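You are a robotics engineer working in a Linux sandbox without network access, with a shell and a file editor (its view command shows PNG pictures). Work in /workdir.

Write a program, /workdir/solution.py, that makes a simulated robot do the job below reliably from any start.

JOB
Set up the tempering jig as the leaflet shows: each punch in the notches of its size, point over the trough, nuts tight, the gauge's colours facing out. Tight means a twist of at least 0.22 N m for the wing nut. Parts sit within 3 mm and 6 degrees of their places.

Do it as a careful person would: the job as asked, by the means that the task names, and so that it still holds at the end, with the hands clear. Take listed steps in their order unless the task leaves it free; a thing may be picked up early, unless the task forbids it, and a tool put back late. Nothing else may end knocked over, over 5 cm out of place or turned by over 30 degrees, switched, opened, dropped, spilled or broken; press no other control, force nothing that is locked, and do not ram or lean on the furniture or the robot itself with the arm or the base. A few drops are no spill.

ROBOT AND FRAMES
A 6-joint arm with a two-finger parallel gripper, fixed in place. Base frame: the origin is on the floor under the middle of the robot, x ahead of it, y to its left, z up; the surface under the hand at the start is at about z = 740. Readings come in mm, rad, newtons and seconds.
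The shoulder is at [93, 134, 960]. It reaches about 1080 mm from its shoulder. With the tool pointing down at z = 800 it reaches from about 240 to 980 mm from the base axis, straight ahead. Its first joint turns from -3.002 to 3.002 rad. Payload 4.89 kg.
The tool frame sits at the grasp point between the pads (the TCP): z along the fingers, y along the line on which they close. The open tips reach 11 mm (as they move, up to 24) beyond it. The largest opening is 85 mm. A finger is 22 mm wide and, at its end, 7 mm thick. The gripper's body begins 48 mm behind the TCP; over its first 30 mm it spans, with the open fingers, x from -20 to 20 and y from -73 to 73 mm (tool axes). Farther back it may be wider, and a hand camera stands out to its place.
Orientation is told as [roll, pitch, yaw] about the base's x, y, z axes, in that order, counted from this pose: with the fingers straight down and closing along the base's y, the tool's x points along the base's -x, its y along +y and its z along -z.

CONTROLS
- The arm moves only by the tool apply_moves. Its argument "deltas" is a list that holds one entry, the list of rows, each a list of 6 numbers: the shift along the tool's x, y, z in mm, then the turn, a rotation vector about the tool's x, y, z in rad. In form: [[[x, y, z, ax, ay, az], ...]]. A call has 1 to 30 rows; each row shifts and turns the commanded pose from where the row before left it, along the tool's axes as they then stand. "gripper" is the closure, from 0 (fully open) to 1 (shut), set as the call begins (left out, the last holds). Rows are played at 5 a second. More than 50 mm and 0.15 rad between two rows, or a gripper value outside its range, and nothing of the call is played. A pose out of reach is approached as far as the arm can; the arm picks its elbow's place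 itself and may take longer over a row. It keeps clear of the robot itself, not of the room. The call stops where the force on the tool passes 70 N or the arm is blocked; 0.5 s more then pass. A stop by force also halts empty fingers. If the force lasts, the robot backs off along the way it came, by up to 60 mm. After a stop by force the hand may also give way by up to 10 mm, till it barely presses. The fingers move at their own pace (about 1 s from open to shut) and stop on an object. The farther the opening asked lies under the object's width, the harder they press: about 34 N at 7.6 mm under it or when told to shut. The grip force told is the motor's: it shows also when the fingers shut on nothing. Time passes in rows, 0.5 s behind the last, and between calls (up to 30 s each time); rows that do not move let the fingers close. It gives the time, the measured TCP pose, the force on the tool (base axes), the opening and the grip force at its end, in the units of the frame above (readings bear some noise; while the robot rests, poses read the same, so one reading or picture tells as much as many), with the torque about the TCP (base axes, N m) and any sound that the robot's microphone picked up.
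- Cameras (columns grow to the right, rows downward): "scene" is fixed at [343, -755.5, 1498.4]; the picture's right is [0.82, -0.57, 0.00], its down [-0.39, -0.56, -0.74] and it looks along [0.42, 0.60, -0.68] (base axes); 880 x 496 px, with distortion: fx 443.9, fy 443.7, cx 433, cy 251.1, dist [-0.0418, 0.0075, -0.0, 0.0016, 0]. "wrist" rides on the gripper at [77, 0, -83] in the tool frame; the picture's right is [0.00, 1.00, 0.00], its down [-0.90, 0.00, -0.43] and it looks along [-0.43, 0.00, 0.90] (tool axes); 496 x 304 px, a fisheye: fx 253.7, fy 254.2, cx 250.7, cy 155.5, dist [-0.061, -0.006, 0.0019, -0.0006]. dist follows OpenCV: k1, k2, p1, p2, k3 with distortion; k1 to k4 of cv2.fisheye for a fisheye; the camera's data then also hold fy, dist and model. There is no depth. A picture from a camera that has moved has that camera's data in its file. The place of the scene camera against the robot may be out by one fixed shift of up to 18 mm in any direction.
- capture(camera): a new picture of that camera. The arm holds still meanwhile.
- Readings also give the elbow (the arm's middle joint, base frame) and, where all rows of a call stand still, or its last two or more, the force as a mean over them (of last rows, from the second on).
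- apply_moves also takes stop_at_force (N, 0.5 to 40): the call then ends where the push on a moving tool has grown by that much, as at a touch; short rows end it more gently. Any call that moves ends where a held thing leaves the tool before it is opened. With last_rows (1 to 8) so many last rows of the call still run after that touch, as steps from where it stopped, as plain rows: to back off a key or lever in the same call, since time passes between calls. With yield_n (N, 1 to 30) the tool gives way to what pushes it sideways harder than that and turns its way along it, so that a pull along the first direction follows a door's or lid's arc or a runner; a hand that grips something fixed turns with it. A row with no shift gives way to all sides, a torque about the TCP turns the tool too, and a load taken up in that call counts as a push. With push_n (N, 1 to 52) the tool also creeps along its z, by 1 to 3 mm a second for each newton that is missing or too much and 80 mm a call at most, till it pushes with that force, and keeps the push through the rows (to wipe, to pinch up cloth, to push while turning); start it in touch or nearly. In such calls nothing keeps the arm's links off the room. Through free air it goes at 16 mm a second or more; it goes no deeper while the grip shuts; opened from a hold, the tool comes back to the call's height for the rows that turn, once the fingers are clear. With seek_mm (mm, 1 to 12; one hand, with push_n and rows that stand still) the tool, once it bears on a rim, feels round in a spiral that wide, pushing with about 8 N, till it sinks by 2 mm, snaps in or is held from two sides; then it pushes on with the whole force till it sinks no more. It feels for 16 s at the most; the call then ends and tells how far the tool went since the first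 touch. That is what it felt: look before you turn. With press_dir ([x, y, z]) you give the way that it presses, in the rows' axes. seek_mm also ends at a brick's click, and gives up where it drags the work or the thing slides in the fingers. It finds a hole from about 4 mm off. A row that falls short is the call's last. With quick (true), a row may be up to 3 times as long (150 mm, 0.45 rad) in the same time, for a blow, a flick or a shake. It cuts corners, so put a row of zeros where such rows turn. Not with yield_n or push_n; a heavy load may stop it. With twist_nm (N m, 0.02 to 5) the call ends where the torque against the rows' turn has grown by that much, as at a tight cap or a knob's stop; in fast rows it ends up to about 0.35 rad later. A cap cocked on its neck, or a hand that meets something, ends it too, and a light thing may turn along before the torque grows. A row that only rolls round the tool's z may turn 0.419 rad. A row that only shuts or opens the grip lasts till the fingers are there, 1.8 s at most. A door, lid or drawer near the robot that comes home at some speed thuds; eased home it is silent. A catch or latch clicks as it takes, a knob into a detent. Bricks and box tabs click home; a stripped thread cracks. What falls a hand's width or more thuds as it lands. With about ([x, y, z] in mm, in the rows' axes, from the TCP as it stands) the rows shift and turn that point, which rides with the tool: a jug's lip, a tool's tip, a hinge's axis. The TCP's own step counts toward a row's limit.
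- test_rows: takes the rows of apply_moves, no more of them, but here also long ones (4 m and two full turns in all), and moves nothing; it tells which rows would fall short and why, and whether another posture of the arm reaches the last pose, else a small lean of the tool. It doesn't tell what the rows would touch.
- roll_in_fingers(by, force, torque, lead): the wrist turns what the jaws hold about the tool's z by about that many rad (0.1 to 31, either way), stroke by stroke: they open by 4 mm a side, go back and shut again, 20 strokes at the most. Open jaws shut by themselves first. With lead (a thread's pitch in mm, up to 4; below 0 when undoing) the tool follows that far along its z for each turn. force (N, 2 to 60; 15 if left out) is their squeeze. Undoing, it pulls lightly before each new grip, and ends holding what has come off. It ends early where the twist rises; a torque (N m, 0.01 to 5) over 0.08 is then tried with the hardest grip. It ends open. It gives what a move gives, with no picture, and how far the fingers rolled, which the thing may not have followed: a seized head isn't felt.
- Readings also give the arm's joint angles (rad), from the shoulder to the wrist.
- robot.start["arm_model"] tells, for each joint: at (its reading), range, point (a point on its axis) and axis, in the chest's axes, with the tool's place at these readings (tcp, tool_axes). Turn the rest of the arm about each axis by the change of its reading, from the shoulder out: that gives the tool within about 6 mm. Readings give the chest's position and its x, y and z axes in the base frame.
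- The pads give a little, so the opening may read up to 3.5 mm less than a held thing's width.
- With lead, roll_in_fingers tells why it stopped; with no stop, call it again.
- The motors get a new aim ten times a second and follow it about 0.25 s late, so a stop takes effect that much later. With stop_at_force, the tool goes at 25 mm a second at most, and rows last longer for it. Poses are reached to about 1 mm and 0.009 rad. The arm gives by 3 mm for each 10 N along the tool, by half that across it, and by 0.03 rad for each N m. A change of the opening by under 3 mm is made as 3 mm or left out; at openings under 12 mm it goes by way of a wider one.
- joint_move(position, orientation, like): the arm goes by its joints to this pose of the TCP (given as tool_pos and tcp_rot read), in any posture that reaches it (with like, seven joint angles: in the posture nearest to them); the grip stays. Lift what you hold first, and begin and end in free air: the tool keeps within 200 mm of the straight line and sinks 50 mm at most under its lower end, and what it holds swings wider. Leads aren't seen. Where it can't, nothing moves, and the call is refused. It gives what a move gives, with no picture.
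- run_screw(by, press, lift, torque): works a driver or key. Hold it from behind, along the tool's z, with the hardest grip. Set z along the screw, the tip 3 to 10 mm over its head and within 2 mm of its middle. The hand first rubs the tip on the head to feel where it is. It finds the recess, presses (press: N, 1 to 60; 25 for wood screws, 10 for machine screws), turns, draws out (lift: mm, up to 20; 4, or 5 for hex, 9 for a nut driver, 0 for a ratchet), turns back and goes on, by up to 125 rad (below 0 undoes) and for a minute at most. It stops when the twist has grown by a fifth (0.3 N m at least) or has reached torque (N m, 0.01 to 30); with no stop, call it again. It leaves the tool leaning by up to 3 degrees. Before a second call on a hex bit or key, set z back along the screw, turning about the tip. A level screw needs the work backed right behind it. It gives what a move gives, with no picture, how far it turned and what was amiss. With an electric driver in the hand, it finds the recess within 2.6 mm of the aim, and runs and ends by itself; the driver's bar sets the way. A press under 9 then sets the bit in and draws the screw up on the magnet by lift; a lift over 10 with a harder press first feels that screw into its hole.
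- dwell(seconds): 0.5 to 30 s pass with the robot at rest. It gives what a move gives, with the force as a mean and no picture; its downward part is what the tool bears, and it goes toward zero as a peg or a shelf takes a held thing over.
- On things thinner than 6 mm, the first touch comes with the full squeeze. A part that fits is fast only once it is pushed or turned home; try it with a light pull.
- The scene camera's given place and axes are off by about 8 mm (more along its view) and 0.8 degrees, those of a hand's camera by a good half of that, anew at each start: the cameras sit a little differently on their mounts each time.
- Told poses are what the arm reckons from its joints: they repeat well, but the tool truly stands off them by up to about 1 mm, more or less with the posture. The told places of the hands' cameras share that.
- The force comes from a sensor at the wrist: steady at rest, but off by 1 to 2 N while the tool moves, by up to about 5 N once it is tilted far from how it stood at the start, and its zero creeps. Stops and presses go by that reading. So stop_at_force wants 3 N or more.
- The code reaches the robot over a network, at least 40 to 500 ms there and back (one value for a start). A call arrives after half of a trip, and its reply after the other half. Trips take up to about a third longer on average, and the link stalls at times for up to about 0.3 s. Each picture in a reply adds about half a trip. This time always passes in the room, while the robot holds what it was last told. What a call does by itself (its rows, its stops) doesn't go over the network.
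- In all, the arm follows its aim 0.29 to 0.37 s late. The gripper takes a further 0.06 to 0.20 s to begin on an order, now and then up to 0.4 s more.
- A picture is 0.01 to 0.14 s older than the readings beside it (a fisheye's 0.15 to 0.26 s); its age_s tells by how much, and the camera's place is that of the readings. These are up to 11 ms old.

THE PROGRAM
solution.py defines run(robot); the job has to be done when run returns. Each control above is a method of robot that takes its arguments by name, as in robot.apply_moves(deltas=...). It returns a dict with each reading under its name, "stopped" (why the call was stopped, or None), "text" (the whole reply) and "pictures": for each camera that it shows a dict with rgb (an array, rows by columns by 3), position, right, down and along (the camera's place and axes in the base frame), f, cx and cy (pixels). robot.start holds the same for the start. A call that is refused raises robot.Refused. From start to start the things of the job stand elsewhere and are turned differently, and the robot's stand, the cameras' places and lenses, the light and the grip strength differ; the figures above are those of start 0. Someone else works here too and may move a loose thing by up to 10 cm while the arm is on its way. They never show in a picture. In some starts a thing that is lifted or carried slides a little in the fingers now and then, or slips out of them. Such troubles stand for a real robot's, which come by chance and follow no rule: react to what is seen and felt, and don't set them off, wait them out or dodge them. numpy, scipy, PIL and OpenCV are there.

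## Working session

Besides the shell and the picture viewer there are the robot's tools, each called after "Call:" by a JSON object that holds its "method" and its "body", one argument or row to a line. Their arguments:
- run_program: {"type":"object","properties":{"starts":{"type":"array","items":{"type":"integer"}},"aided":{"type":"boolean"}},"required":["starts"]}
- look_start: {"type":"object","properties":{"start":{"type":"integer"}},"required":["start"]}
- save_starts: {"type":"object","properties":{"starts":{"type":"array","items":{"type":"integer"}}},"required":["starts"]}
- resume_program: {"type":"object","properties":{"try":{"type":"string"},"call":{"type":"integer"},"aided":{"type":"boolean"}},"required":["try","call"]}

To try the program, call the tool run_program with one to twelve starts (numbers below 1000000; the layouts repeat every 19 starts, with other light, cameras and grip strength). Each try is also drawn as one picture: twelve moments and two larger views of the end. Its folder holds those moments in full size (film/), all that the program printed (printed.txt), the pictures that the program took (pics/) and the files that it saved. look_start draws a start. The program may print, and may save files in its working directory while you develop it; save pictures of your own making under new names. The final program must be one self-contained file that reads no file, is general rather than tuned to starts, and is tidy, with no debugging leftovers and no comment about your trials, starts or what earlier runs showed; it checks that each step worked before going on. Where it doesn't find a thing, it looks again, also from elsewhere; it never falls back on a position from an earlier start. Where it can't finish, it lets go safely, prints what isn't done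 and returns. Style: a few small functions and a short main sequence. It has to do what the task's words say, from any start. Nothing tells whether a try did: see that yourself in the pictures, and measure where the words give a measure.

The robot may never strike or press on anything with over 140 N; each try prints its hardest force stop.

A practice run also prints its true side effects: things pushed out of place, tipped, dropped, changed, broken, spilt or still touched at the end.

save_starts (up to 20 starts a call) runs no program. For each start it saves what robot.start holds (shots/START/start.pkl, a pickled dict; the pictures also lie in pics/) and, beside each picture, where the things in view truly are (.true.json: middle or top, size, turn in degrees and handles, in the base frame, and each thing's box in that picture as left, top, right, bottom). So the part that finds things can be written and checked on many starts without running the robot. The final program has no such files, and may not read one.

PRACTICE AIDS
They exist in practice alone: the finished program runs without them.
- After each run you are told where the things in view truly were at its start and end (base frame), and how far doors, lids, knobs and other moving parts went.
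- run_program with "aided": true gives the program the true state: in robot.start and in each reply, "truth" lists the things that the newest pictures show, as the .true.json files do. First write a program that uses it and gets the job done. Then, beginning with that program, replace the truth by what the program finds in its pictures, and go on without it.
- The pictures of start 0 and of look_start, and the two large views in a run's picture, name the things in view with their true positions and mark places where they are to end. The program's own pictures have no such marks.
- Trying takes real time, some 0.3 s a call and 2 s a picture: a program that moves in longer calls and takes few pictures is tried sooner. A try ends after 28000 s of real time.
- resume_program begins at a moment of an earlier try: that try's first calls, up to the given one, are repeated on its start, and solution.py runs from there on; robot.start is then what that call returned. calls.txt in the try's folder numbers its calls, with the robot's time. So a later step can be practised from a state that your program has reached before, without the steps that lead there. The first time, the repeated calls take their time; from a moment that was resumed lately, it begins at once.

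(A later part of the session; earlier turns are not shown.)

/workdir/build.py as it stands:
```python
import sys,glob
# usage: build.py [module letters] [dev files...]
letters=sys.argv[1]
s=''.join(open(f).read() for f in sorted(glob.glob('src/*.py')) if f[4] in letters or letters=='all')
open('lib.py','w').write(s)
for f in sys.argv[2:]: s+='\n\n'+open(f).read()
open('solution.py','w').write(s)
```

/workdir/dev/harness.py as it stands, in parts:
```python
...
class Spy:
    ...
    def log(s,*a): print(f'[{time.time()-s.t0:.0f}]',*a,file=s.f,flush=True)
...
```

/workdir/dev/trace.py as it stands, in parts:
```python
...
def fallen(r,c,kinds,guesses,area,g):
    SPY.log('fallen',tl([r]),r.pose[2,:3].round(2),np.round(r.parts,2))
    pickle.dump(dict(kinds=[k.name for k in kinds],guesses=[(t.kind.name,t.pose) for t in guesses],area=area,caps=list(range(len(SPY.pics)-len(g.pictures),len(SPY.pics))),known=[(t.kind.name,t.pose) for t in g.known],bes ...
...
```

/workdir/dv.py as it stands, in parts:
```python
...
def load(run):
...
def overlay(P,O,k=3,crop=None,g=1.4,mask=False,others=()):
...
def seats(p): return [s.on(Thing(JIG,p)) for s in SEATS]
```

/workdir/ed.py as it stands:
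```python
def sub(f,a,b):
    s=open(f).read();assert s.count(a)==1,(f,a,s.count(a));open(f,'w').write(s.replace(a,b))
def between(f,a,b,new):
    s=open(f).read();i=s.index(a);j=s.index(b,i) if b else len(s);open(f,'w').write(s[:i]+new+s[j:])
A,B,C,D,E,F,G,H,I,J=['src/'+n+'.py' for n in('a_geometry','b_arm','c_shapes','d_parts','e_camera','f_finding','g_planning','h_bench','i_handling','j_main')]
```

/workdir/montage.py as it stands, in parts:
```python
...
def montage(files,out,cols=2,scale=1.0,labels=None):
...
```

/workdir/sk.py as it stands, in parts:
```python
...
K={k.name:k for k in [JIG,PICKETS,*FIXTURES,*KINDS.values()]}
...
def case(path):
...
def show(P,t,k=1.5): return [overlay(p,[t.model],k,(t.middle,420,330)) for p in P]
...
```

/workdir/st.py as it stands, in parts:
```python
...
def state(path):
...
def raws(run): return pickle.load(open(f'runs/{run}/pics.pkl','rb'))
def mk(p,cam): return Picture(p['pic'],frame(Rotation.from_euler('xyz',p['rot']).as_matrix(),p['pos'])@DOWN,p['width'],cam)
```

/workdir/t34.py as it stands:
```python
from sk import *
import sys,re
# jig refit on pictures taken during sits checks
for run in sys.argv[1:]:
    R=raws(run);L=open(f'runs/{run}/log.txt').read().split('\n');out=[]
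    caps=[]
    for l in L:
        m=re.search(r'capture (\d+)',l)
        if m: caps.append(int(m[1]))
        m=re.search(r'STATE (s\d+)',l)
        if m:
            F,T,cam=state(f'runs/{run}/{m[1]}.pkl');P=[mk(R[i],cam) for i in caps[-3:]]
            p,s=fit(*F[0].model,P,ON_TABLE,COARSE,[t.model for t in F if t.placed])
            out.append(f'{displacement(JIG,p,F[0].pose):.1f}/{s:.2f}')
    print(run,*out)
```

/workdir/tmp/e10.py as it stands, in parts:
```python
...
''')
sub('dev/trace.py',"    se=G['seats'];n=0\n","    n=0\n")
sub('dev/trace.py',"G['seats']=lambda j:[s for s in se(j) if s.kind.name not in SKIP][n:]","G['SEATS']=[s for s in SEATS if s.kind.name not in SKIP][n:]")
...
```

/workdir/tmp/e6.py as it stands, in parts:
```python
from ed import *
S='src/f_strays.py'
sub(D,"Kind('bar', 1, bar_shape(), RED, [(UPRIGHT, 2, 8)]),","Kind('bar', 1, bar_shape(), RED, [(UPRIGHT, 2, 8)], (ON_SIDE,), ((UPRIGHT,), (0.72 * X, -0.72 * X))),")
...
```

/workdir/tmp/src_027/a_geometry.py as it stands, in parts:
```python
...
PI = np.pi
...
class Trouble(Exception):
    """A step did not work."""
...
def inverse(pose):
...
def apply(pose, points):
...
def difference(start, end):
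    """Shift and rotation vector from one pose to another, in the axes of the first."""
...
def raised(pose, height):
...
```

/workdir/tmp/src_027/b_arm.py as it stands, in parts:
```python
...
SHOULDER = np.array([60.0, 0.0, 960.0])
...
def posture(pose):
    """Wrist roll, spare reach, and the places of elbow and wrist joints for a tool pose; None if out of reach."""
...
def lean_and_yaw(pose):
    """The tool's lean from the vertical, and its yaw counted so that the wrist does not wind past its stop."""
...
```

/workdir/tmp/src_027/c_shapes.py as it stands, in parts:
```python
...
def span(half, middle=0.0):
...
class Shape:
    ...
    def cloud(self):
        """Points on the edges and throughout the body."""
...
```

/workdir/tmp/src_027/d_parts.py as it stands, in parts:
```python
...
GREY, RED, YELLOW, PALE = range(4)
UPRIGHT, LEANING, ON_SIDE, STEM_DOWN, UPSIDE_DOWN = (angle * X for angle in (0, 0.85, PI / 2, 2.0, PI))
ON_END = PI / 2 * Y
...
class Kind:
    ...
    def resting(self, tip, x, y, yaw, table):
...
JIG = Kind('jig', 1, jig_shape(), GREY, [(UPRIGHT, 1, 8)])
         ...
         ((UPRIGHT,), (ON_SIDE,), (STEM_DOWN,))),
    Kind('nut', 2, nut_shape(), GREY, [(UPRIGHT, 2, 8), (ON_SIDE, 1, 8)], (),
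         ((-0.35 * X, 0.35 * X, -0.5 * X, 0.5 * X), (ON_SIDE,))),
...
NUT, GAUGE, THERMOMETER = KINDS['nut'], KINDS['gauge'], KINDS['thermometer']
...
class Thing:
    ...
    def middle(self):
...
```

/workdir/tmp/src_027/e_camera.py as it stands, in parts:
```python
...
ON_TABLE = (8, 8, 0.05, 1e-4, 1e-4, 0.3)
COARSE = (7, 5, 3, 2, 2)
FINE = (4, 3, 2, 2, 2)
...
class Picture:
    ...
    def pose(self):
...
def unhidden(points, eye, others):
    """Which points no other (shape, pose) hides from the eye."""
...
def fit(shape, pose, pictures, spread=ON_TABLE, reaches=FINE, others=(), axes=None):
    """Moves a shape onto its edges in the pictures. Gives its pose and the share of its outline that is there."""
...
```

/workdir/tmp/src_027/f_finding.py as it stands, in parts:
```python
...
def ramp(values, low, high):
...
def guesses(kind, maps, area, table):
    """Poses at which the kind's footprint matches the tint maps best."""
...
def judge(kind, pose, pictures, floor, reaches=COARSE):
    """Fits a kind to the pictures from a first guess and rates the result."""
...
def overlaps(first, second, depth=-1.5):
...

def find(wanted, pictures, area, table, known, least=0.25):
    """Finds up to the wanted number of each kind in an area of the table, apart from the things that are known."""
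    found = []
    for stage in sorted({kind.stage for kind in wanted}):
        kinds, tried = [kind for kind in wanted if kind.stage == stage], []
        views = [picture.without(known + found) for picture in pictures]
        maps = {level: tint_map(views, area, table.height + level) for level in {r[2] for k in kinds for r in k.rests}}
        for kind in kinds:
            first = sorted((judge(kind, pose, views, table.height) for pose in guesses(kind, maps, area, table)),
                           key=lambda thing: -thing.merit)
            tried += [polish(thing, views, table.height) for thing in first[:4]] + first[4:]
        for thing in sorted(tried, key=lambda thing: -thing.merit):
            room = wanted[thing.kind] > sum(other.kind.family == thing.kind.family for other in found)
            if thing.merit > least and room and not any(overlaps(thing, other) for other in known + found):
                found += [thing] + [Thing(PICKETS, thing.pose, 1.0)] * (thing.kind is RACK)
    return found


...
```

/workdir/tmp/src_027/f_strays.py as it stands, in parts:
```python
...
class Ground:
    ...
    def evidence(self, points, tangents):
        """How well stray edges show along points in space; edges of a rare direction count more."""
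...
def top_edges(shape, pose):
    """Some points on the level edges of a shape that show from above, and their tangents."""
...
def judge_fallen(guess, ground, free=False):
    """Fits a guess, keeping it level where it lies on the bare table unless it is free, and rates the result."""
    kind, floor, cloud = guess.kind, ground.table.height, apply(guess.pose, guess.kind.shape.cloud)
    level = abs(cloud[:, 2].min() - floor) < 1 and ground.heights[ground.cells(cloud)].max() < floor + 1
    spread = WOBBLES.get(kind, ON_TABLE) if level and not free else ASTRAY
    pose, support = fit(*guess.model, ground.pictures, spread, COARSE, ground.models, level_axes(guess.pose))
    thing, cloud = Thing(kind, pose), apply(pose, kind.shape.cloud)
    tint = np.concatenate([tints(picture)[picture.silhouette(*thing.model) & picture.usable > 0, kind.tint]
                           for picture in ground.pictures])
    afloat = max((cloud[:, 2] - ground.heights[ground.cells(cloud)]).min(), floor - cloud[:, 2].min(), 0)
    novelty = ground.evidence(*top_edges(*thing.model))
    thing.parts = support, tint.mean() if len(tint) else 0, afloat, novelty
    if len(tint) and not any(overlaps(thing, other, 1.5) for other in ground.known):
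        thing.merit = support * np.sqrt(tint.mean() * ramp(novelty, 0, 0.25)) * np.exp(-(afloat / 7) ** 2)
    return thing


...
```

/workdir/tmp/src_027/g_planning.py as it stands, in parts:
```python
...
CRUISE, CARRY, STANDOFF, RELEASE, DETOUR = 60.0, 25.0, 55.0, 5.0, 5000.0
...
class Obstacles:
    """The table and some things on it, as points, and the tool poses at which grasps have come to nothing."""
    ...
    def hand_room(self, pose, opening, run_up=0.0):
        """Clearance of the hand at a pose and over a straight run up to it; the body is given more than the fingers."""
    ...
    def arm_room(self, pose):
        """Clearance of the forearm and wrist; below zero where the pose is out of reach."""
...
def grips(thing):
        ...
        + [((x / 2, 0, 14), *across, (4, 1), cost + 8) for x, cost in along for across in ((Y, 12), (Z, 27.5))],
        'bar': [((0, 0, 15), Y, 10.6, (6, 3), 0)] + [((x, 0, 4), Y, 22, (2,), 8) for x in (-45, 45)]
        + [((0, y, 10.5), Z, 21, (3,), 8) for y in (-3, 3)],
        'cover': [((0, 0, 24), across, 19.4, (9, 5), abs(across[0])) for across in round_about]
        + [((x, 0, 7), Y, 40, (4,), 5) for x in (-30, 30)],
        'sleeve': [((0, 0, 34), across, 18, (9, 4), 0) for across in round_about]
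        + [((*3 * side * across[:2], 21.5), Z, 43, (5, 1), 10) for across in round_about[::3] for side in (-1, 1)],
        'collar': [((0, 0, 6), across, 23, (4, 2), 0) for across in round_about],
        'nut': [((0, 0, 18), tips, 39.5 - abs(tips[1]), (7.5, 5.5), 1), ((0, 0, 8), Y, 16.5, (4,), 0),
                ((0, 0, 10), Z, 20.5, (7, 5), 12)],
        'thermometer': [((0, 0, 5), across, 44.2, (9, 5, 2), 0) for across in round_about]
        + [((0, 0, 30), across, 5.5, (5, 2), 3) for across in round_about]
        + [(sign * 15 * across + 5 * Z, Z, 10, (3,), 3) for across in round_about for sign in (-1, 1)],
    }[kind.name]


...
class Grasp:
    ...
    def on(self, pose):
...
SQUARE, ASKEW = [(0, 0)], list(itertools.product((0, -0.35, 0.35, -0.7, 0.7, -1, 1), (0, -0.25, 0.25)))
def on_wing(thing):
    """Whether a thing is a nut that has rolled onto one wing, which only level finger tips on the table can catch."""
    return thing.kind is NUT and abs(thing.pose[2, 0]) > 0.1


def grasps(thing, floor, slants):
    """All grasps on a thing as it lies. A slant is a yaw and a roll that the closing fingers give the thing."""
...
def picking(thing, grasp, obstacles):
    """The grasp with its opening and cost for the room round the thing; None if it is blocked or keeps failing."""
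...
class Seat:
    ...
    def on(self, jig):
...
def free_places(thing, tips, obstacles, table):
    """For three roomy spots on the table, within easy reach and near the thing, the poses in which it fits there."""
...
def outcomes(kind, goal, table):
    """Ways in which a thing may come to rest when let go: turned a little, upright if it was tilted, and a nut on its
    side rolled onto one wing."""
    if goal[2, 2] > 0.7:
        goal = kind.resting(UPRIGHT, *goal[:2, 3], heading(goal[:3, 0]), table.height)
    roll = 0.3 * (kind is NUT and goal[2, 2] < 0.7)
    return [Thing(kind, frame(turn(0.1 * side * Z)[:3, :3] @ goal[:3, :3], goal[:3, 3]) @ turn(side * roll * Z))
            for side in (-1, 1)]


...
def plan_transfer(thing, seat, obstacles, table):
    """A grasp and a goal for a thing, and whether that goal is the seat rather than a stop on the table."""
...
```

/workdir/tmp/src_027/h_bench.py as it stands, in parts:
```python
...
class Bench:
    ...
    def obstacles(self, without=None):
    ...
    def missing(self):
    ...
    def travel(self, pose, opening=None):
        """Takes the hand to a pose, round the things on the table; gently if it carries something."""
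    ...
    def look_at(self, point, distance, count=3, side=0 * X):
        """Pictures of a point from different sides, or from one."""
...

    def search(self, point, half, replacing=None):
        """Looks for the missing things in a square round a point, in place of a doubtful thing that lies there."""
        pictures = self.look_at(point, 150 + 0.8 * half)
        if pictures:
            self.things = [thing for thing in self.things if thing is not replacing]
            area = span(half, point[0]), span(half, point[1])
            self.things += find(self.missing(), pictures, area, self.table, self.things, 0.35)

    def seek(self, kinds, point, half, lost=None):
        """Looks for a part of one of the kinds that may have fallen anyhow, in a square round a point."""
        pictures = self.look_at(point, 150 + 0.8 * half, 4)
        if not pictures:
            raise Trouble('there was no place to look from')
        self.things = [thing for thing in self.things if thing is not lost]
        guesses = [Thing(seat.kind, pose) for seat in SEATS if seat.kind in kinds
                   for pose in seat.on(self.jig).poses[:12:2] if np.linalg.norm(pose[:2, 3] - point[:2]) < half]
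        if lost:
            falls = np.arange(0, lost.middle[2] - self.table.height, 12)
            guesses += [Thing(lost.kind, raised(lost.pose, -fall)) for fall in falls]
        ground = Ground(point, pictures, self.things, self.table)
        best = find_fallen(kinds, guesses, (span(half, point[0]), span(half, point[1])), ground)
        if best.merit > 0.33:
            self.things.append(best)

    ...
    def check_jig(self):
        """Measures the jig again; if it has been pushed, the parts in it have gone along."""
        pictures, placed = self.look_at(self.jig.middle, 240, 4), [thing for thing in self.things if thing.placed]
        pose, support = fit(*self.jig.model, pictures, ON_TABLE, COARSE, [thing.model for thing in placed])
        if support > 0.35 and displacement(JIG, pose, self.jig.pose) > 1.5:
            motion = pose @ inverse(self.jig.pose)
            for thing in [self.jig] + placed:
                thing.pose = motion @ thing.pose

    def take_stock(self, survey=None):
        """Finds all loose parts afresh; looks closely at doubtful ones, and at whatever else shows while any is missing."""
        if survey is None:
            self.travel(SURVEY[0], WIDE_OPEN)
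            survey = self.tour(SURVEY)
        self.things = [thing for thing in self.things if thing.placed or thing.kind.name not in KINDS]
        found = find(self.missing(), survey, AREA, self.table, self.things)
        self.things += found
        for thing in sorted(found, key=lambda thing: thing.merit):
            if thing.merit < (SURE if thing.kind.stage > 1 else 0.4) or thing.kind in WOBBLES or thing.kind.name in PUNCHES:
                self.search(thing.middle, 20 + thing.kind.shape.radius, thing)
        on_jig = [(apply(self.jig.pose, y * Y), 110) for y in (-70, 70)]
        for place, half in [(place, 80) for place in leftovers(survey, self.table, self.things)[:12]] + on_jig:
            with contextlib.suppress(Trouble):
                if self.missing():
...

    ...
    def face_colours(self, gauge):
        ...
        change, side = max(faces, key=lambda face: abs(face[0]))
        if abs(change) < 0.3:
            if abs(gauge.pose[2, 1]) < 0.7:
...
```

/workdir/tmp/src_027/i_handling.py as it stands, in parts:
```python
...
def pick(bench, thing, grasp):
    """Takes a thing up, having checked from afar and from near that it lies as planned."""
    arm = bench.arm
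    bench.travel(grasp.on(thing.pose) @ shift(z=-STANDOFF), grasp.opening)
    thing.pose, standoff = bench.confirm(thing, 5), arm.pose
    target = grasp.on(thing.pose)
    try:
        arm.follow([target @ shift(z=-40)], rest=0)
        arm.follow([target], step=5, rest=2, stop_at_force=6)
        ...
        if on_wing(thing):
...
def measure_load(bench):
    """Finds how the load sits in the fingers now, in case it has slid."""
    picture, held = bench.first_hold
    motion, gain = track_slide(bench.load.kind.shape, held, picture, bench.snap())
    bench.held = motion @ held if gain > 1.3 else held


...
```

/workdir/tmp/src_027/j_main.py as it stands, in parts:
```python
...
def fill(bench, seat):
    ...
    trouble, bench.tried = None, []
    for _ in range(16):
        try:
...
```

```bash
cd /workdir; sed -n 49,64p runs/027_start64/log.txt | cut -c1-200; cat > t35.py <<'E'
from sk import *
R=raws('027_start64');F,T,cam=state('runs/027_start64/stock117.pkl');F2,_,_=state('runs/027_start64/stock888.pkl')
th=[t for t in F2 if t.kind is THERMOMETER][0]
import re
L=open('runs/027_start64/log.txt').read().split('\n')[49:63]
caps=[int(m[1]) for l in L for m in [re.search(r'capture (\d+)',l)] if m][-3:]
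P=[mk(R[i],cam) for i in caps]
print(caps,judge(THERMOMETER,th.pose,P,T.height).merit)
ims=show(P,th)
d,P2,g=case('runs/027_start64/seek117.pkl');ims+=show(P2,Thing(K[d['best'][0]],d['best'][1]))
montage(ims,'tmp/a.png',4,1)
E
export OMP_NUM_THREADS=1 OPENBLAS_NUM_THREADS=1; python t35.py
```

```text
[461] find 14 -> small punch[653, -415, 750]:0.42 thermometer[830, -520, 753]:0.46/112/-3 small punch[966, -424, 750]:0.50 20
[475] #48 t124 apply {'gripper': 0.0, 'rows': 12, 'sum': [41.15, -259.68, 17.84, -0.0, -0.5, -0.0]} -> p[637.0, -414.8, 860.8] r[-0.002, 0.0, -0.002] F[0.0, 0.5, 0.5] M[-0.06, 0.0, 0.01] w85.3 g0.1  {
[476] #49 capture 23
[479] #50 t129 apply {'gripper': 0.0, 'rows': 18, 'sum': [-1.05, -19.81, 0.23, 0.0, -0.0, -1.57]} -> p[653.4, -430.2, 860.0] r[0.002, 0.0, 1.569] F[-0.1, 0.6, 0.0] M[-0.09, -0.02, -0.01] w85.3 g0.2  {
[479] #51 capture 24
[483] #52 t136 apply {'gripper': 0.0, 'rows': 29, 'sum': [-1.11, 19.08, 0.01, -0.0, -0.0, 3.14]} -> p[652.6, -400.0, 859.7] r[0.0, 0.0, -1.573] F[-0.3, 0.1, 0.2] M[0.0, -0.05, 0.0] w85.3 g0.0  {'mean 
[484] #53 capture 25
[496] find ['small punch', 'medium punch', 'large punch'] -> small punch[657, -409, 750]:0.56 1
[499] #54 t143 apply {'gripper': 0.0, 'rows': 11, 'sum': [-87.13, 176.67, 26.85, -0.0, -0.25, -0.0]} -> p[829.4, -489.2, 840.8] r[-0.003, -0.251, -1.566] F[-0.8, 0.5, 0.4] M[-0.05, -0.1, 0.05] w85.3 g
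[500] #55 capture 26
[503] #56 t148 apply {'gripper': 0.0, 'rows': 16, 'sum': [-1.55, -28.6, 0.17, -0.24, -0.0, -1.02]} -> p[803.7, -505.5, 841.7] r[-0.002, -0.248, -0.522] F[-0.5, 0.3, 0.2] M[-0.02, -0.05, 0.02] w85.3 g0
[505] #57 capture 27
[507] #58 t153 apply {'gripper': 0.0, 'rows': 16, 'sum': [-1.74, -28.15, 0.42, -0.24, -0.0, -1.02]} -> p[803.9, -534.2, 841.4] r[0.002, -0.25, 0.518] F[-0.6, 0.4, 0.0] M[-0.05, -0.06, -0.03] w85.3 g0.
[508] #59 capture 28
[519] find ['thermometer'] ->  0
[522] #60 t159 apply {'gripper': 0.0, 'rows': 10, 'sum': [-141.08, 52.51, -12.59, 0.28, 0.05, -0.04]} -> p[893.9, -418.9, 880.2] r[-0.293, -0.195, 0.553] F[-1.2, 0.1, -0.7] M[-0.03, -0.18, 0.05] w85.3
[26, 27, 28] 0.44936666756358745
```

View /workdir/tmp/a.png

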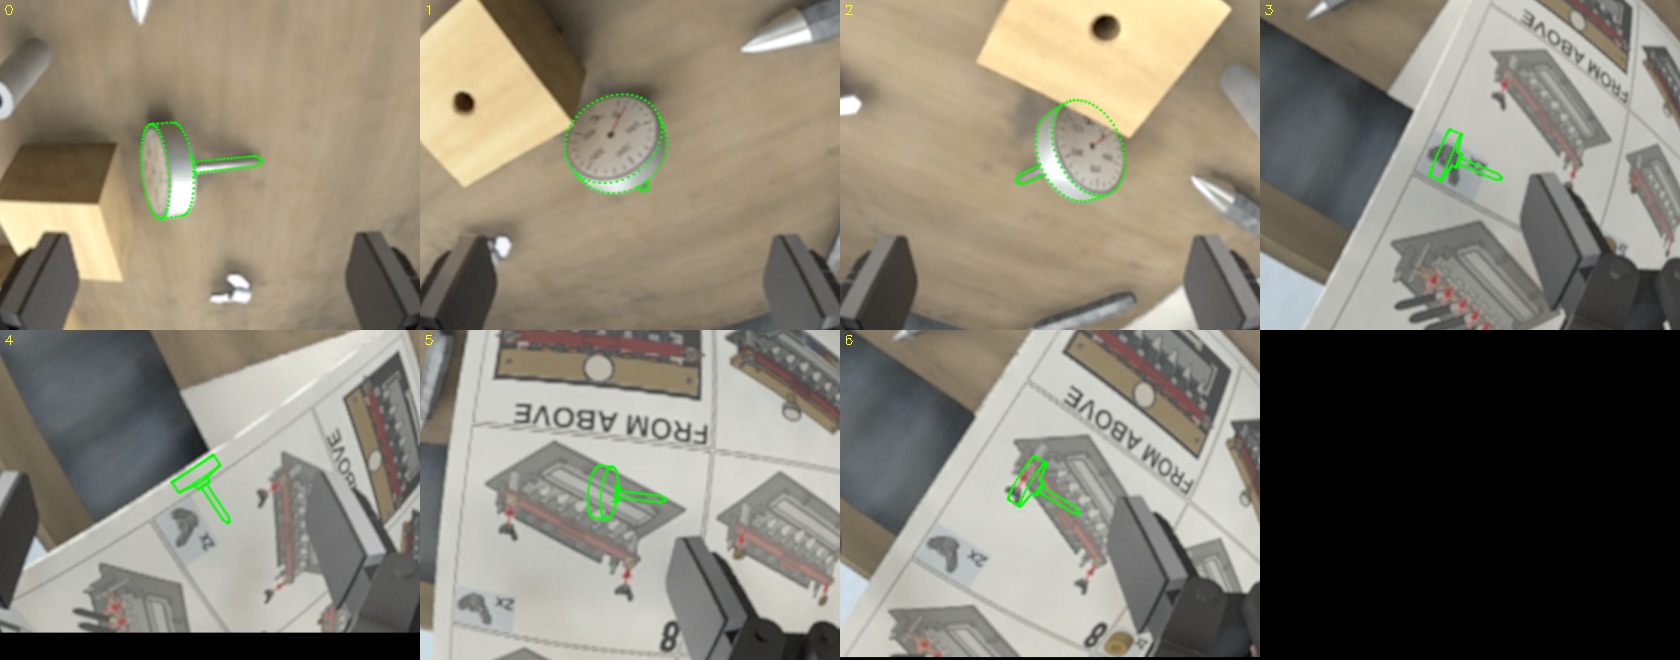

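```bash
cd /workdir; grep -n -B12 'jig 2.3' runs/027_start74/log.txt | cut -c1-170; cat > t36.py <<'E'
from sk import *
import re
R=raws('027_start74');F,T,cam=state('runs/027_start74/s19.pkl')
L=open('runs/027_start74/log.txt').read().split('\n');k=[i for i,l in enumerate(L) if 'jig 2.3' in l][0]
caps=[int(m[1]) for l in L[:k] for m in [re.search(r'capture (\d+)',l)] if m][-4:]
P=[mk(R[i],cam) for i in caps];O=[t.model for t in F if t.placed]
for sp,re_ in((ON_TABLE,COARSE),(ON_TABLE,FINE)):
    p,s=fit(*F[0].model,P,sp,re_,O);print(difference(F[0].pose,p)*(1,1,1,1e3,1e3,1e3),s)
p,s=fit(*F[0].model,P,ON_TABLE,COARSE,O)
montage([overlay(q,[(JIG.shape,p)],1.8,others=O) for q in P],'tmp/a.png',2,1)
E
export OMP_NUM_THREADS=1 OPENBLAS_NUM_THREADS=1; python t36.py
```

```text
1309-[2646] #1045 t2225 apply {'gripper': 0.0, 'rows': 16, 'sum': [22.13, -2.2, 4.5, 0.21, -0.15, -1.08]} -> p[803.2, -526.8, 874.9] r[-0.004, -0.248, -1.569] F[-0.3, 0.0
1310-[2647] #1046 capture 302
1311-[2673] fallen thermometer[801, -593, 754]:0.40/114/-5 [-0.08  0.91 -0.41] [0.5  0.63 0.03 0.3 ]
1312-[2688] #1047 t2254 apply {'gripper': 0.0, 'rows': 17, 'sum': [437.17, -157.99, -104.07, -0.0, 0.25, -0.0]} -> p[645.0, -78.8, 919.5] r[-0.002, 0.0, -1.569] F[0.1, -0
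1313-[2689] #1048 capture 303
1314-[2691] #1049 t2259 apply {'gripper': 0.0, 'rows': 18, 'sum': [-1.88, -33.25, 0.0, 0.0, -0.0, -1.57]} -> p[618.9, -105.1, 919.4] r[0.005, -0.002, -0.005] F[-0.1, 0.5,
1315-[2692] #1050 capture 304
1316-[2694] #1051 t2263 apply {'gripper': 0.0, 'rows': 18, 'sum': [-2.4, -32.95, -0.1, -0.0, 0.0, -1.57]} -> p[644.5, -131.3, 919.3] r[-0.002, -0.002, 1.567] F[-0.4, 1.0,
1317-[2695] #1052 capture 305
1318-[2699] #1053 t2270 apply {'gripper': 0.0, 'rows': 30, 'sum': [-6.69, 13.11, 0.03, 0.0, -0.0, 3.88]} -> p[666.5, -109.0, 919.3] r[0.004, 0.0, -2.309] F[-0.3, -0.5, 0.
1319-[2700] #1054 t2273 apply {'gripper': 0.0, 'rows': 10, 'sum': [6.09, -1.9, -0.05, -0.0, -0.0, 0.83]} -> p[671.0, -104.4, 919.5] r[0.003, 0.002, -3.137] F[-0.2, -0.3, 
1320-[2701] #1055 capture 306
1321:[2701]   jig 2.3 0.6
[-1.22 -0.28 -0.    0.01 -0.01 -5.78] 0.6004680653176235
[-1.18 -0.24 -0.    0.01 -0.01 -5.33] 0.5977885560315961
```

View /workdir/tmp/a.png

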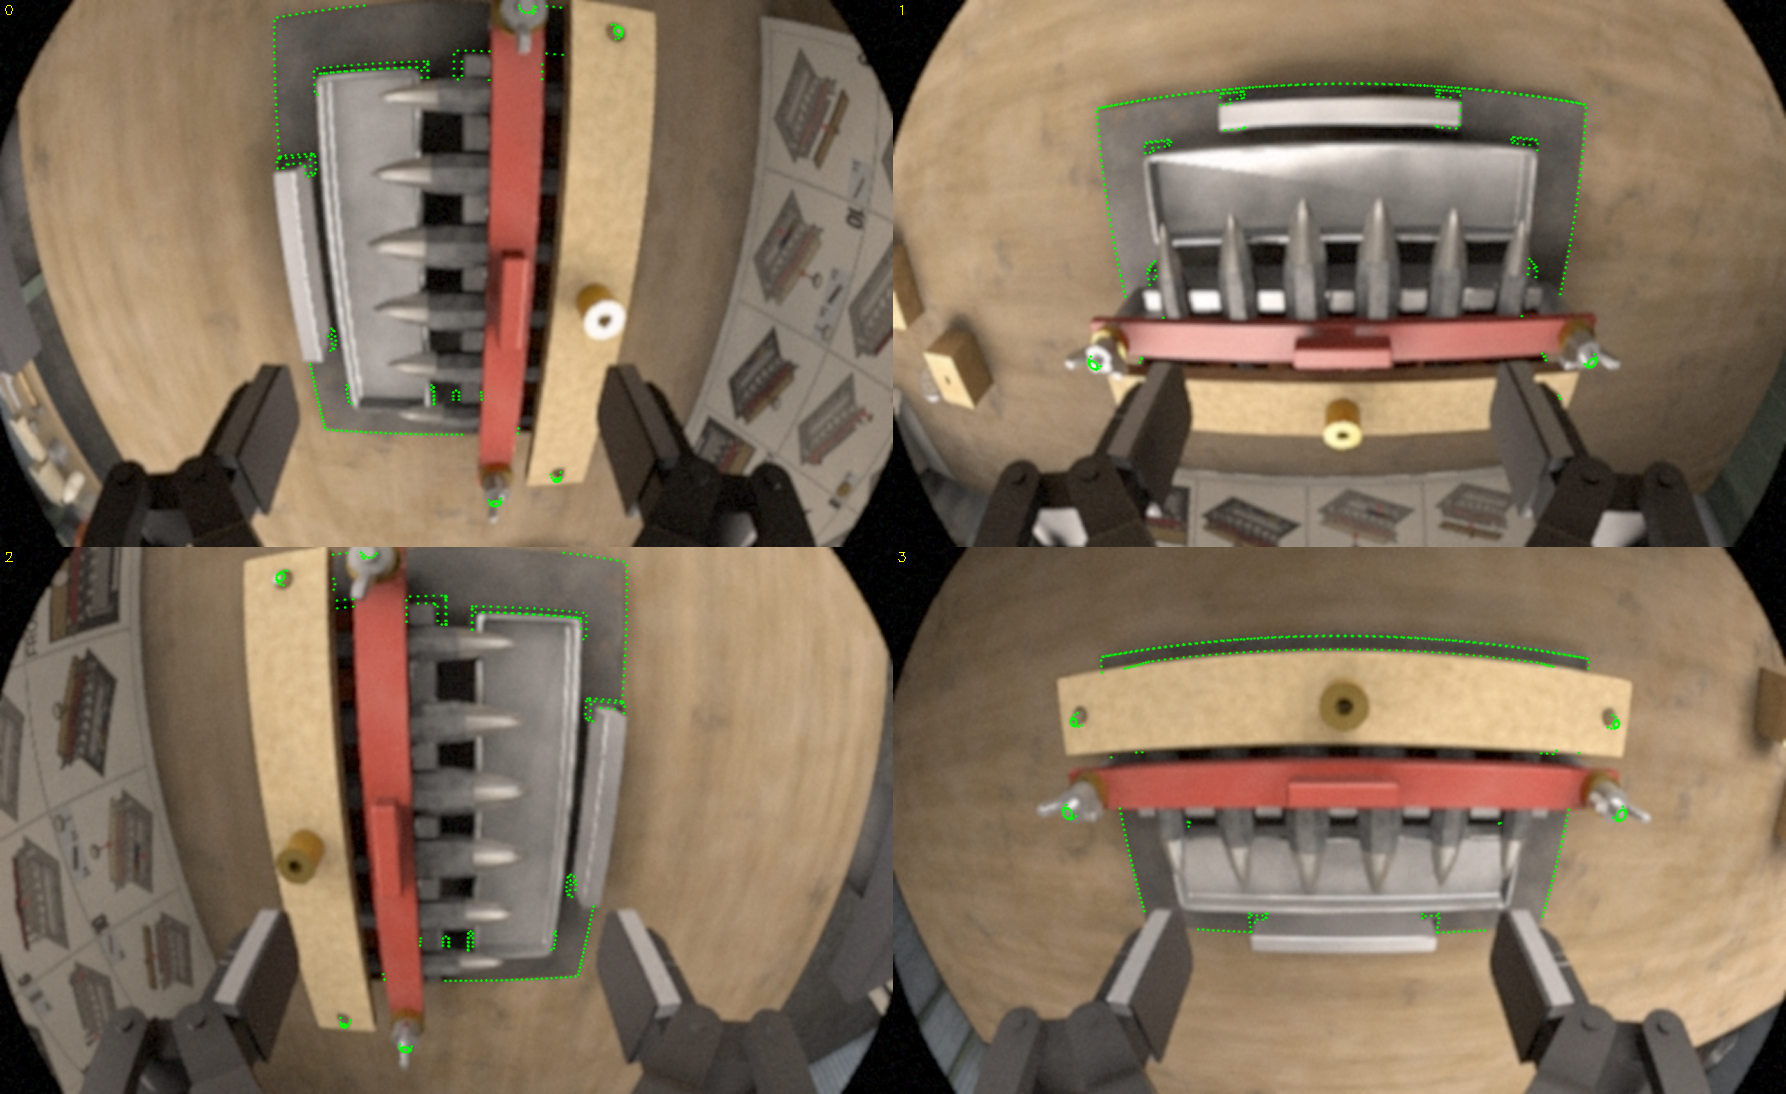

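```bash
cd /workdir; export OMP_NUM_THREADS=1 OPENBLAS_NUM_THREADS=1; (python t34.py 027_start74 027_start69 027_start57 027_start60 027_start61 027_start64 &  python t34.py 027_start67 027_start70 027_start72 027_start73 027_start75 027_start77; wait) 2>&1 | sed -E 's/\/0\.[0-9]+//g'
```

```text
027_start74 0.2 0.7 0.6 0.7 0.3 0.5 0.3 0.7 0.4 0.5 0.8 0.9 0.5 0.3 0.4 0.8 1.2 1.1 0.4 1.4
027_start69 0.4 0.2 0.1 0.3 0.3 0.2 0.2 0.3 0.2 0.4 0.2 1.1 0.5 0.3 0.5 0.7 0.5 1.0 0.2 1.0
027_start57 0.5 0.5 0.3 0.3 0.2 0.3 0.3 0.6 0.3 0.3 0.4 1.3 0.4 0.4 0.8 0.3 0.6 0.5 0.5 0.9
027_start60 0.3 0.2 0.2 0.4 0.4 0.3 0.2 0.3 0.1 0.4 0.4 1.4 0.3 0.3 1.1 0.5 0.4 0.2 1.0 0.6
027_start61 0.3 0.2 0.2 0.5 0.3 0.3 0.3 0.2 0.3 0.1 0.4 0.6 0.3 0.3 0.7 1.4 1.1 1.0 1.5 1.2
027_start64 0.2 0.3 0.2 0.2 0.4 0.2 0.2 0.3 0.5 0.4 0.6 0.6 0.4 0.5 0.5 0.4 0.6 0.3 0.3 0.2
027_start67 0.3 0.2 0.2 0.2 0.4 0.4 0.3 0.1 0.3 0.1 0.4 1.2 0.1 0.5 0.3 0.6 0.5 0.8 0.2 0.6
027_start70 0.2 0.5 0.2 0.3 0.4 0.3 0.5 0.1 0.3 0.4 0.3 0.7 0.2 0.2 0.4 0.4 0.6 0.8 0.5 0.9
027_start72 0.5 0.2 0.1 0.5 0.2 0.3 0.2 0.1 0.2 0.1 0.4 0.8 0.3 0.2 0.4 0.3 0.2 1.0 0.6 0.9
027_start73 0.2 0.5 0.3 0.4 0.3 0.2 0.3 0.3 0.4 0.3 0.2 0.5 0.2 0.4 0.5 0.5 0.6 0.6 0.4 0.9
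027_start75 0.2 0.5 0.1 0.6 0.3 0.1 0.5 0.1 0.4 0.3 0.5 0.3 0.5 0.4 0.3 0.4 1.1 0.6 0.2 1.4
027_start77 0.2 0.5 0.4 0.4 0.2 0.2 0.4 0.2 0.3 0.2 0.2 0.7 0.2 0.6 0.2 0.3 0.2 0.5 0.8 0.6
```

```bash
cd /workdir; cat > tmp/e11.py <<'E'
from ed import *
S='src/f_strays.py'
sub(D,"UPRIGHT, LEANING, ON_SIDE, STEM_DOWN, UPSIDE_DOWN = (angle * X for angle in (0, 0.85, PI / 2, 2.0, PI))",
 "UPRIGHT, LEANING, ON_SIDE, STEM_DOWN, WINGS_DOWN = (angle * X for angle in (0, 0.85, PI / 2, 2.0, 2.15))")
sub(D,"[(UPRIGHT, 2, 8), (ON_SIDE, 1, 8)], (),","[(UPRIGHT, 2, 8), (ON_SIDE, 1, 8)], (WINGS_DOWN,),")
sub(G,'''    """Whether a thing is a nut that has rolled onto one wing, which only level finger tips on the table can catch."""
    return thing.kind is NUT and abs(thing.pose[2, 0]) > 0.1''',
'''    """Whether a thing is a nut with a wing tip on the table, where only level finger tips can catch it."""
    return thing.kind is NUT and (abs(thing.pose[2, 0]) > 0.1 or thing.pose[2, 2] < -0.3)''')
sub(G,"""        'nut': [((0, 0, 18), tips, 39.5 - abs(tips[1]), (7.5, 5.5), 1), ((0, 0, 8), Y, 16.5, (4,), 0),
                ((0, 0, 10), Z, 20.5, (7, 5), 12)],""",
"""        'nut': [((0, 0, 18), tips, 39.5 - abs(tips[1]), (7.5, 5.5) if up[2] > -0.3 else (3,), 1),
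                ((0, 0, 8), Y, 16.5, (4,), 0), ((0, 0, 10), Z, 20.5, (7, 5), 12)],""")
sub(G,"[(sign * 15 * across + 5 * Z, Z, 10, (3,), 3)","[(sign * 15 * across + 6.3 * Z, Z, 12.7, (3,), 3)")
sub(G,"roll = 0.3 * (kind is NUT and goal[2, 2] < 0.7)","roll = 0.3 * (kind is NUT and abs(goal[2, 2]) < 0.3)")
sub(J,"range(16)","range(25)")
sub(H,"abs(change) < 0.3","abs(change) < 0.17")
sub(H,"self.jig.pose) > 1.5","self.jig.pose) > 2")
sub(F,'''def find(wanted, pictures, area, table, known, least=0.25):
    """Finds up to the wanted number of each kind in an area of the table, apart from the things that are known."""''',
'''def find(wanted, pictures, area, table, known, least=0.25, hints=()):
    """Finds up to the wanted number of each kind in an area of the table, apart from the things that are known."""''')
sub(F,'''            first = sorted((judge(kind, pose, views, table.height) for pose in guesses(kind, maps, area, table)),
                           key=lambda thing: -thing.merit)''',
'''            poses = guesses(kind, maps, area, table) + [hint.pose for hint in hints if hint.kind is kind]
            first = sorted((judge(kind, pose, views, table.height) for pose in poses), key=lambda thing: -thing.merit)''')
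between(H,"    def search(","    def seek(",'''    def inspect(self, doubtful):
        """Looks closely at a doubtful thing, and notes what really lies there."""
        point, half = doubtful.middle, 20 + doubtful.kind.shape.radius
        pictures = self.look_at(point, 150 + 0.8 * half)
        if pictures:
            self.things.remove(doubtful)
            area = span(half, point[0]), span(half, point[1])
            self.things += find(self.missing(), pictures, area, self.table, self.things, 0.35, [doubtful])

''')
sub(H,"self.search(thing.middle, 20 + thing.kind.shape.radius, thing)","self.inspect(thing)")
sub(S,'''    novelty = ground.evidence(*top_edges(*thing.model))
    thing.parts = support, tint.mean() if len(tint) else 0, afloat, novelty
    if len(tint) and not any(overlaps(thing, other, 1.5) for other in ground.known):
        thing.merit = support * np.sqrt(tint.mean() * ramp(novelty, 0, 0.25)) * np.exp(-(afloat / 7) ** 2)
''','''    novelty = ramp(ground.evidence(*top_edges(*thing.model)), 0, 0.25)
    in_sight = np.mean([unhidden(cloud[::9], picture.pose[:3, 3], ground.models) for picture in ground.pictures])
    if len(tint) and in_sight > 0.2 and not any(overlaps(thing, other, 1.5) for other in ground.known):
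        thing.merit = support * np.sqrt(tint.mean() * novelty) * np.exp(-(afloat / 7) ** 2)
''')
sub('dev/trace.py',",np.round(r.parts,2))",")")
sub(I,'''    """Finds how the load sits in the fingers now, in case it has slid."""
    picture, held = bench.first_hold
''','''    """Finds how the load sits in the fingers now, in case it has slid."""
    picture, held = bench.first_hold
    if abs(bench.arm.width - picture.opening) > 3:
        raise Trouble(f'the {bench.load.kind.name} turned in the fingers')
''')
sub(I,'''    arm = bench.arm
    for _ in range(3):
        bench.travel(raised(goal @ inverse(bench.held), entry + 12))
        measure_load(bench)
        tool = goal @ inverse(bench.held)
''','''    arm, obstacles = bench.arm, bench.obstacles(bench.load)
    for _ in range(3):
        bench.travel(raised(goal @ inverse(bench.held), entry + 12))
        measure_load(bench)
        tool = goal @ inverse(bench.held)
        if obstacles.arm_room(tool) < -3 or obstacles.hand_room(tool, arm.width) < -2.5 or posture(tool) is None:
            raise Trouble(f'the {bench.load.kind.name} slid too far in the fingers')
''')
E
PYTHONPATH=. python tmp/e11.py && python build.py all && grep -n "parts" t*.py | head; cat > t37.py <<'E'
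from sk import *
import sys,re
run='027_start69'
F,T,cam=state(f'runs/{run}/s15.pkl');seat=seats(F[0].pose)[15]
l=min([t for t in F if t.kind is NUT and not t.placed],key=lambda t:np.linalg.norm(t.middle-SHOULDER))
O=Obstacles([t for t in F if t is not l],T)
rng=np.random.default_rng(0)
for k in range(8):
    b=Thing(NUT,NUT.resting(WINGS_DOWN,*(np.array([520,-420])+rng.uniform(-50,50,2)),rng.uniform(0,7),T.height));t0=time.time()
    p=plan_transfer(b,seat,O,T)
    ln=lambda P:np.degrees(np.linalg.norm(lean_and_yaw(P)[0])).round()
    print(b.middle.round(),p and (p[2],p[0].width,ln(p[0].on(b.pose)),ln(p[1]@p[0].tool),p[1][2,:3],O.hand_room(p[1]@p[0].tool,40)),round(time.time()-t0))
E
export OMP_NUM_THREADS=1 OPENBLAS_NUM_THREADS=1; python t37.py
```

```text
t23.py:21:        if len(sh)<3 and all(np.linalg.norm(t.middle-o.middle)>4 or t.pose[2,:3]@o.pose[2,:3]<.9 for o in sh): sh.append(t);print('   ',i,round(t.merit,2),t.middle.round(),t.pose[2,:3].round(2),np.round(t.parts,2))
t27.py:6:    print(path[5:],d['best'][0],round(d['best'][2],2),'->',b.kind.name,round(b.merit,2),b.middle.round(),b.pose[2,:3].round(2),np.round(b.parts,2),f'{time.time()-t0:.0f}s',flush=True)
Still running in the background as job /tmp/bash_jobs.1000/20ee60d3bc72 (pid 10321).
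```

```bash
cat /tmp/bash_jobs.1000/20ee60d3bc72/stdout | tail -8; kill -- -$(cat /tmp/bash_jobs.1000/20ee60d3bc72/pid); cd /workdir; cat > t37.py <<'E'
from sk import *
import sys,re
run='027_start69'
F,T,cam=state(f'runs/{run}/s15.pkl');seat=seats(F[0].pose)[15]
l=min([t for t in F if t.kind is NUT and not t.placed],key=lambda t:np.linalg.norm(t.middle-SHOULDER))
O=Obstacles([t for t in F if t is not l],T)
ln=lambda P:np.degrees(np.linalg.norm(lean_and_yaw(P)[0])).round()
b=Thing(NUT,NUT.resting(WINGS_DOWN,520,-420,1,T.height))
print(b.pose,T.height)
for g in grasps(b,O.floor,SQUARE):
    r=picking(b,g,O);print(g.width,ln(g.on(b.pose)),g.on(b.pose)[:3,3],r and r.cost)
    if r:
        goals=next(free_places(b,(ON_SIDE,),O,T))
        print([(ln(q@g.tool),round(O.hand_room(q@g.tool,g.width+RELEASE,STANDOFF),1),round(O.arm_room(q@g.tool))) for q in goals])
E
export OMP_NUM_THREADS=1 OPENBLAS_NUM_THREADS=1; timeout 100 python t37.py
```

```text
t23.py:21:        if len(sh)<3 and all(np.linalg.norm(t.middle-o.middle)>4 or t.pose[2,:3]@o.pose[2,:3]<.9 for o in sh): sh.append(t);print('   ',i,round(t.merit,2),t.middle.round(),t.pose[2,:3].round(2),np.round(t.parts,2))
t27.py:6:    print(path[5:],d['best'][0],round(d['best'][2],2),'->',b.kind.name,round(b.merit,2),b.middle.round(),b.pose[2,:3].round(2),np.round(b.parts,2),f'{time.time()-t0:.0f}s',flush=True)
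[[   0.54    0.46    0.7   520.  ]
 [   0.84   -0.3    -0.45 -420.  ]
 [   0.      0.84   -0.55  753.91]
 [   0.      0.      0.      1.  ]] 740.0861136825663
39.5 0.0 [ 532.68 -428.14  763.04] 8.55841419179275
[(np.float64(33.0), np.float64(1.4), 89), (np.float64(33.0), np.float64(1.4), -1), (np.float64(33.0), np.float64(1.4), 89), (np.float64(33.0), np.float64(1.4), 89), (np.float64(33.0), np.float64(1.4), 89), (np.float64(33.0), np.float64(1.4), 89), (np.float64(33.0), np.float64(1.4), 89), (np.float64(33.0), np.float64(1.4), 55), (np.float64(33.0), np.float64(1.4), 22), (np.float64(33.0), np.float64(1.4), 60), (np.float64(33.0), np.float64(1.4), 89), (np.float64(33.0), np.float64(1.4), 89)]
39.5 0.0 [ 532.68 -428.14  763.04] 5.734913305874173
[(np.float64(33.0), np.float64(1.4), 89), (np.float64(33.0), np.float64(1.4), 89), (np.float64(33.0), np.float64(1.4), 89), (np.float64(33.0), np.float64(1.4), 89), (np.float64(33.0), np.float64(1.4), 89), (np.float64(33.0), np.float64(1.4), 89), (np.float64(33.0), np.float64(1.4), 89), (np.float64(33.0), np.float64(1.4), -1), (np.float64(33.0), np.float64(1.4), 22), (np.float64(33.0), np.float64(1.4), 60), (np.float64(33.0), np.float64(1.4), 89), (np.float64(33.0), np.float64(1.4), 89)]
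```

```bash
cd /workdir; cat > tmp/e12.py <<'E'
from ed import *
sub(D,"[(UPRIGHT, 2, 8), (ON_SIDE, 1, 8)], (WINGS_DOWN,),","[(UPRIGHT, 2, 8), (ON_SIDE, 1, 8), (WINGS_DOWN, 1, 8)], (),")
E
PYTHONPATH=. python tmp/e12.py && python build.py all; cat > t37.py <<'E'
from sk import *
import sys,re
run='027_start69'
F,T,cam=state(f'runs/{run}/s15.pkl');seat=seats(F[0].pose)[15]
l=min([t for t in F if t.kind is NUT and not t.placed],key=lambda t:np.linalg.norm(t.middle-SHOULDER))
O=Obstacles([t for t in F if t is not l],T)
rng=np.random.default_rng(0)
for k in range(6):
    b=Thing(NUT,NUT.resting(WINGS_DOWN,*(np.array([520,-420])+rng.uniform(-50,50,2)),rng.uniform(0,7),T.height));t0=time.time()
    p=plan_transfer(b,seat,O,T)
    ln=lambda P:np.degrees(np.linalg.norm(lean_and_yaw(P)[0])).round()
    print(b.middle.round(),p and (p[2],p[0].width,ln(p[0].on(b.pose)),ln(p[1]@p[0].tool),p[1][2,:3],O.hand_room(p[1]@p[0].tool,40)),round(time.time()-t0),flush=True)
E
export OMP_NUM_THREADS=1 OPENBLAS_NUM_THREADS=1; timeout 200 python t37.py; grep -n -m3 -B3 -A3 'nut\[554, -439' runs/027_start69/log.txt | cut -c1-200; cat t27.py
```

```text
[ 536. -452.  748.] (False, np.float64(39.5), np.float64(0.0), np.float64(33.0), array([0., 1., 0.]), np.float64(0.8618523240900231)) 2
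[ 473. -398.  748.] (False, np.float64(39.5), np.float64(0.0), np.float64(33.0), array([0., 1., 0.]), np.float64(0.8618523240900231)) 2
[ 525. -390.  748.] (False, np.float64(39.5), np.float64(0.0), np.float64(33.0), array([0., 1., 0.]), np.float64(0.8618523240900231)) 2
[ 564. -398.  748.] (False, np.float64(39.5), np.float64(0.0), np.float64(33.0), array([0., 1., 0.]), np.float64(0.8618523240901368)) 2
[ 547. -470.  748.] (False, np.float64(39.5), np.float64(0.0), np.float64(33.0), array([0., 1., 0.]), np.float64(0.8618523240901368)) 2
[ 482. -376.  748.] (False, np.float64(39.5), np.float64(0.0), np.float64(33.0), array([0., 1., 0.]), np.float64(0.8618523240900231)) 2
738-[1615] #569 t1177 apply {'gripper': 0.0, 'rows': 30, 'sum': [-8.33, -16.1, -0.12, 0.0, 0.0, -3.88]} -> p[560.8, -465.1, 885.2] r[0.004, -0.003, 0.222] F[0.5, 1.4, 0.7] M[-0.18, 0.09, 0.0] w85.2 g0
739-[1616] #570 t1180 apply {'gripper': 0.0, 'rows': 10, 'sum': [7.48, 2.32, -0.15, -0.0, 0.0, -0.83]} -> p[553.2, -467.5, 884.9] r[-0.002, -0.005, 1.047] F[-0.3, 1.5, -0.3] M[-0.2, -0.05, 0.01] w85.2
740-[1617] #571 capture 195
741:[1629] fallen nut[554, -439, 748]:0.71/123/-0 [-0.    0.84 -0.55] [0.73 0.96 0.23 0.37]
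742-[1636] #572 t1195 apply {'gripper': 0.0, 'rows': 16, 'sum': [-401.87, 83.41, -31.58, -0.0, 0.0, 0.0]} -> p[681.4, -76.8, 917.6] r[-0.002, 0.0, 1.047] F[-1.3, 0.7, 0.3] M[-0.1, -0.2, 0.01] w85.2 g0
743-[1638] #573 capture 196
744-[1640] #574 t1199 apply {'gripper': 0.0, 'rows': 18, 'sum': [-2.62, 33.01, -0.23, 0.0, 0.0, 1.57]} -> p[671.9, -41.9, 918.5] r[0.001, -0.007, -0.524] F[-1.1, 0.5, -0.2] M[-0.07, -0.17, 0.02] w85.2
from sk import *
import sys
def work(path):
    cv2.setNumThreads(1)
    d,P,g=case(path);t0=time.time();b=find_fallen([K[n] for n in d['kinds']],[Thing(K[n],p) for n,p in d['guesses']],d['area'],g)
    print(path[5:],d['best'][0],round(d['best'][2],2),'->',b.kind.name,round(b.merit,2),b.middle.round(),b.pose[2,:3].round(2),np.round(b.parts,2),f'{time.time()-t0:.0f}s',flush=True)
    return show(P,b)
if __name__=='__main__':
    from multiprocessing import Pool
    R=Pool(2).map(work,sys.argv[1:],1);montage(sum(R[:3],[]),'tmp/a.png',4,1)
```

```bash
cd /workdir; cat > t38.py <<'E'
from sk import *
out=[]
for path in sorted(glob.glob('runs/02[3-7]*/seek*.pkl')):
    d=pickle.load(open(path,'rb'));run=path.split('/')[1]
    if d['best'][2]<0.33: continue
    if run not in globals().setdefault('RR',{}): RR.clear();RR[run]=raws(run)
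    try: eyes=[np.array(RR[run][i]['pic']['position'],float) for i in d['caps']]
    except Exception as e: continue
    M=[(K[n].shape,p) for n,p in d['known'] if n!='pickets'];c=apply(d['best'][1],K[d['best'][0]].shape.cloud)
    out.append((round(np.mean([unhidden(c[::9],e,M) for e in eyes]),2),path[5:],d['best'][0],round(d['best'][2],2)))
print(len(out));[print(o) for o in sorted(out)[:12]]
E
export OMP_NUM_THREADS=1 OPENBLAS_NUM_THREADS=1; timeout 500 python t38.py; sed -n '568,574p' runs/027_start69/calls.txt; ls runs/027_start69/seek*; grep -n 'STATE s15' runs/027_start69/log.txt
```

```text
212
(np.float64(0.05), '027_start64/seek117.pkl', 'thermometer', np.float64(0.33))
(np.float64(0.61), '024_start52/seek146.pkl', 'trough', np.float64(0.52))
(np.float64(0.77), '024_start48/seek471.pkl', 'collar', np.float64(0.71))
(np.float64(0.79), '023_start21/seek116.pkl', 'trough', np.float64(0.55))
(np.float64(0.83), '027_start74/seek405.pkl', 'sleeve', np.float64(0.63))
(np.float64(0.86), '027_start70/seek670.pkl', 'nut', np.float64(0.74))
(np.float64(0.92), '023_start22/seek534.pkl', 'small punch', np.float64(0.56))
(np.float64(0.93), '023_start21/seek1354.pkl', 'cover', np.float64(0.69))
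(np.float64(0.93), '023_start22/seek515.pkl', 'small punch', np.float64(0.57))
(np.float64(0.94), '023_start22/seek477.pkl', 'small punch', np.float64(0.53))
(np.float64(0.94), '023_start39/seek778.pkl', 'sleeve', np.float64(0.55))
(np.float64(0.95), '023_start21/seek622.pkl', 'large punch', np.float64(0.58))
568 1169.9 s capture
569 1177.0 s apply_moves
570 1179.7 s apply_moves
571 1179.8 s capture
572 1194.7 s apply_moves
573 1194.8 s capture
574 1199.3 s apply_moves
runs/027_start69/seek1058.pkl
runs/027_start69/seek111.pkl
runs/027_start69/seek398.pkl
runs/027_start69/seek470.pkl
runs/027_start69/seek550.pkl
runs/027_start69/seek571.pkl
runs/027_start69/seek592.pkl
runs/027_start69/seek612.pkl
runs/027_start69/seek632.pkl
runs/027_start69/seek653.pkl
runs/027_start69/seek707.pkl
runs/027_start69/seek852.pkl
682:[1524] STATE s15 call 526
```

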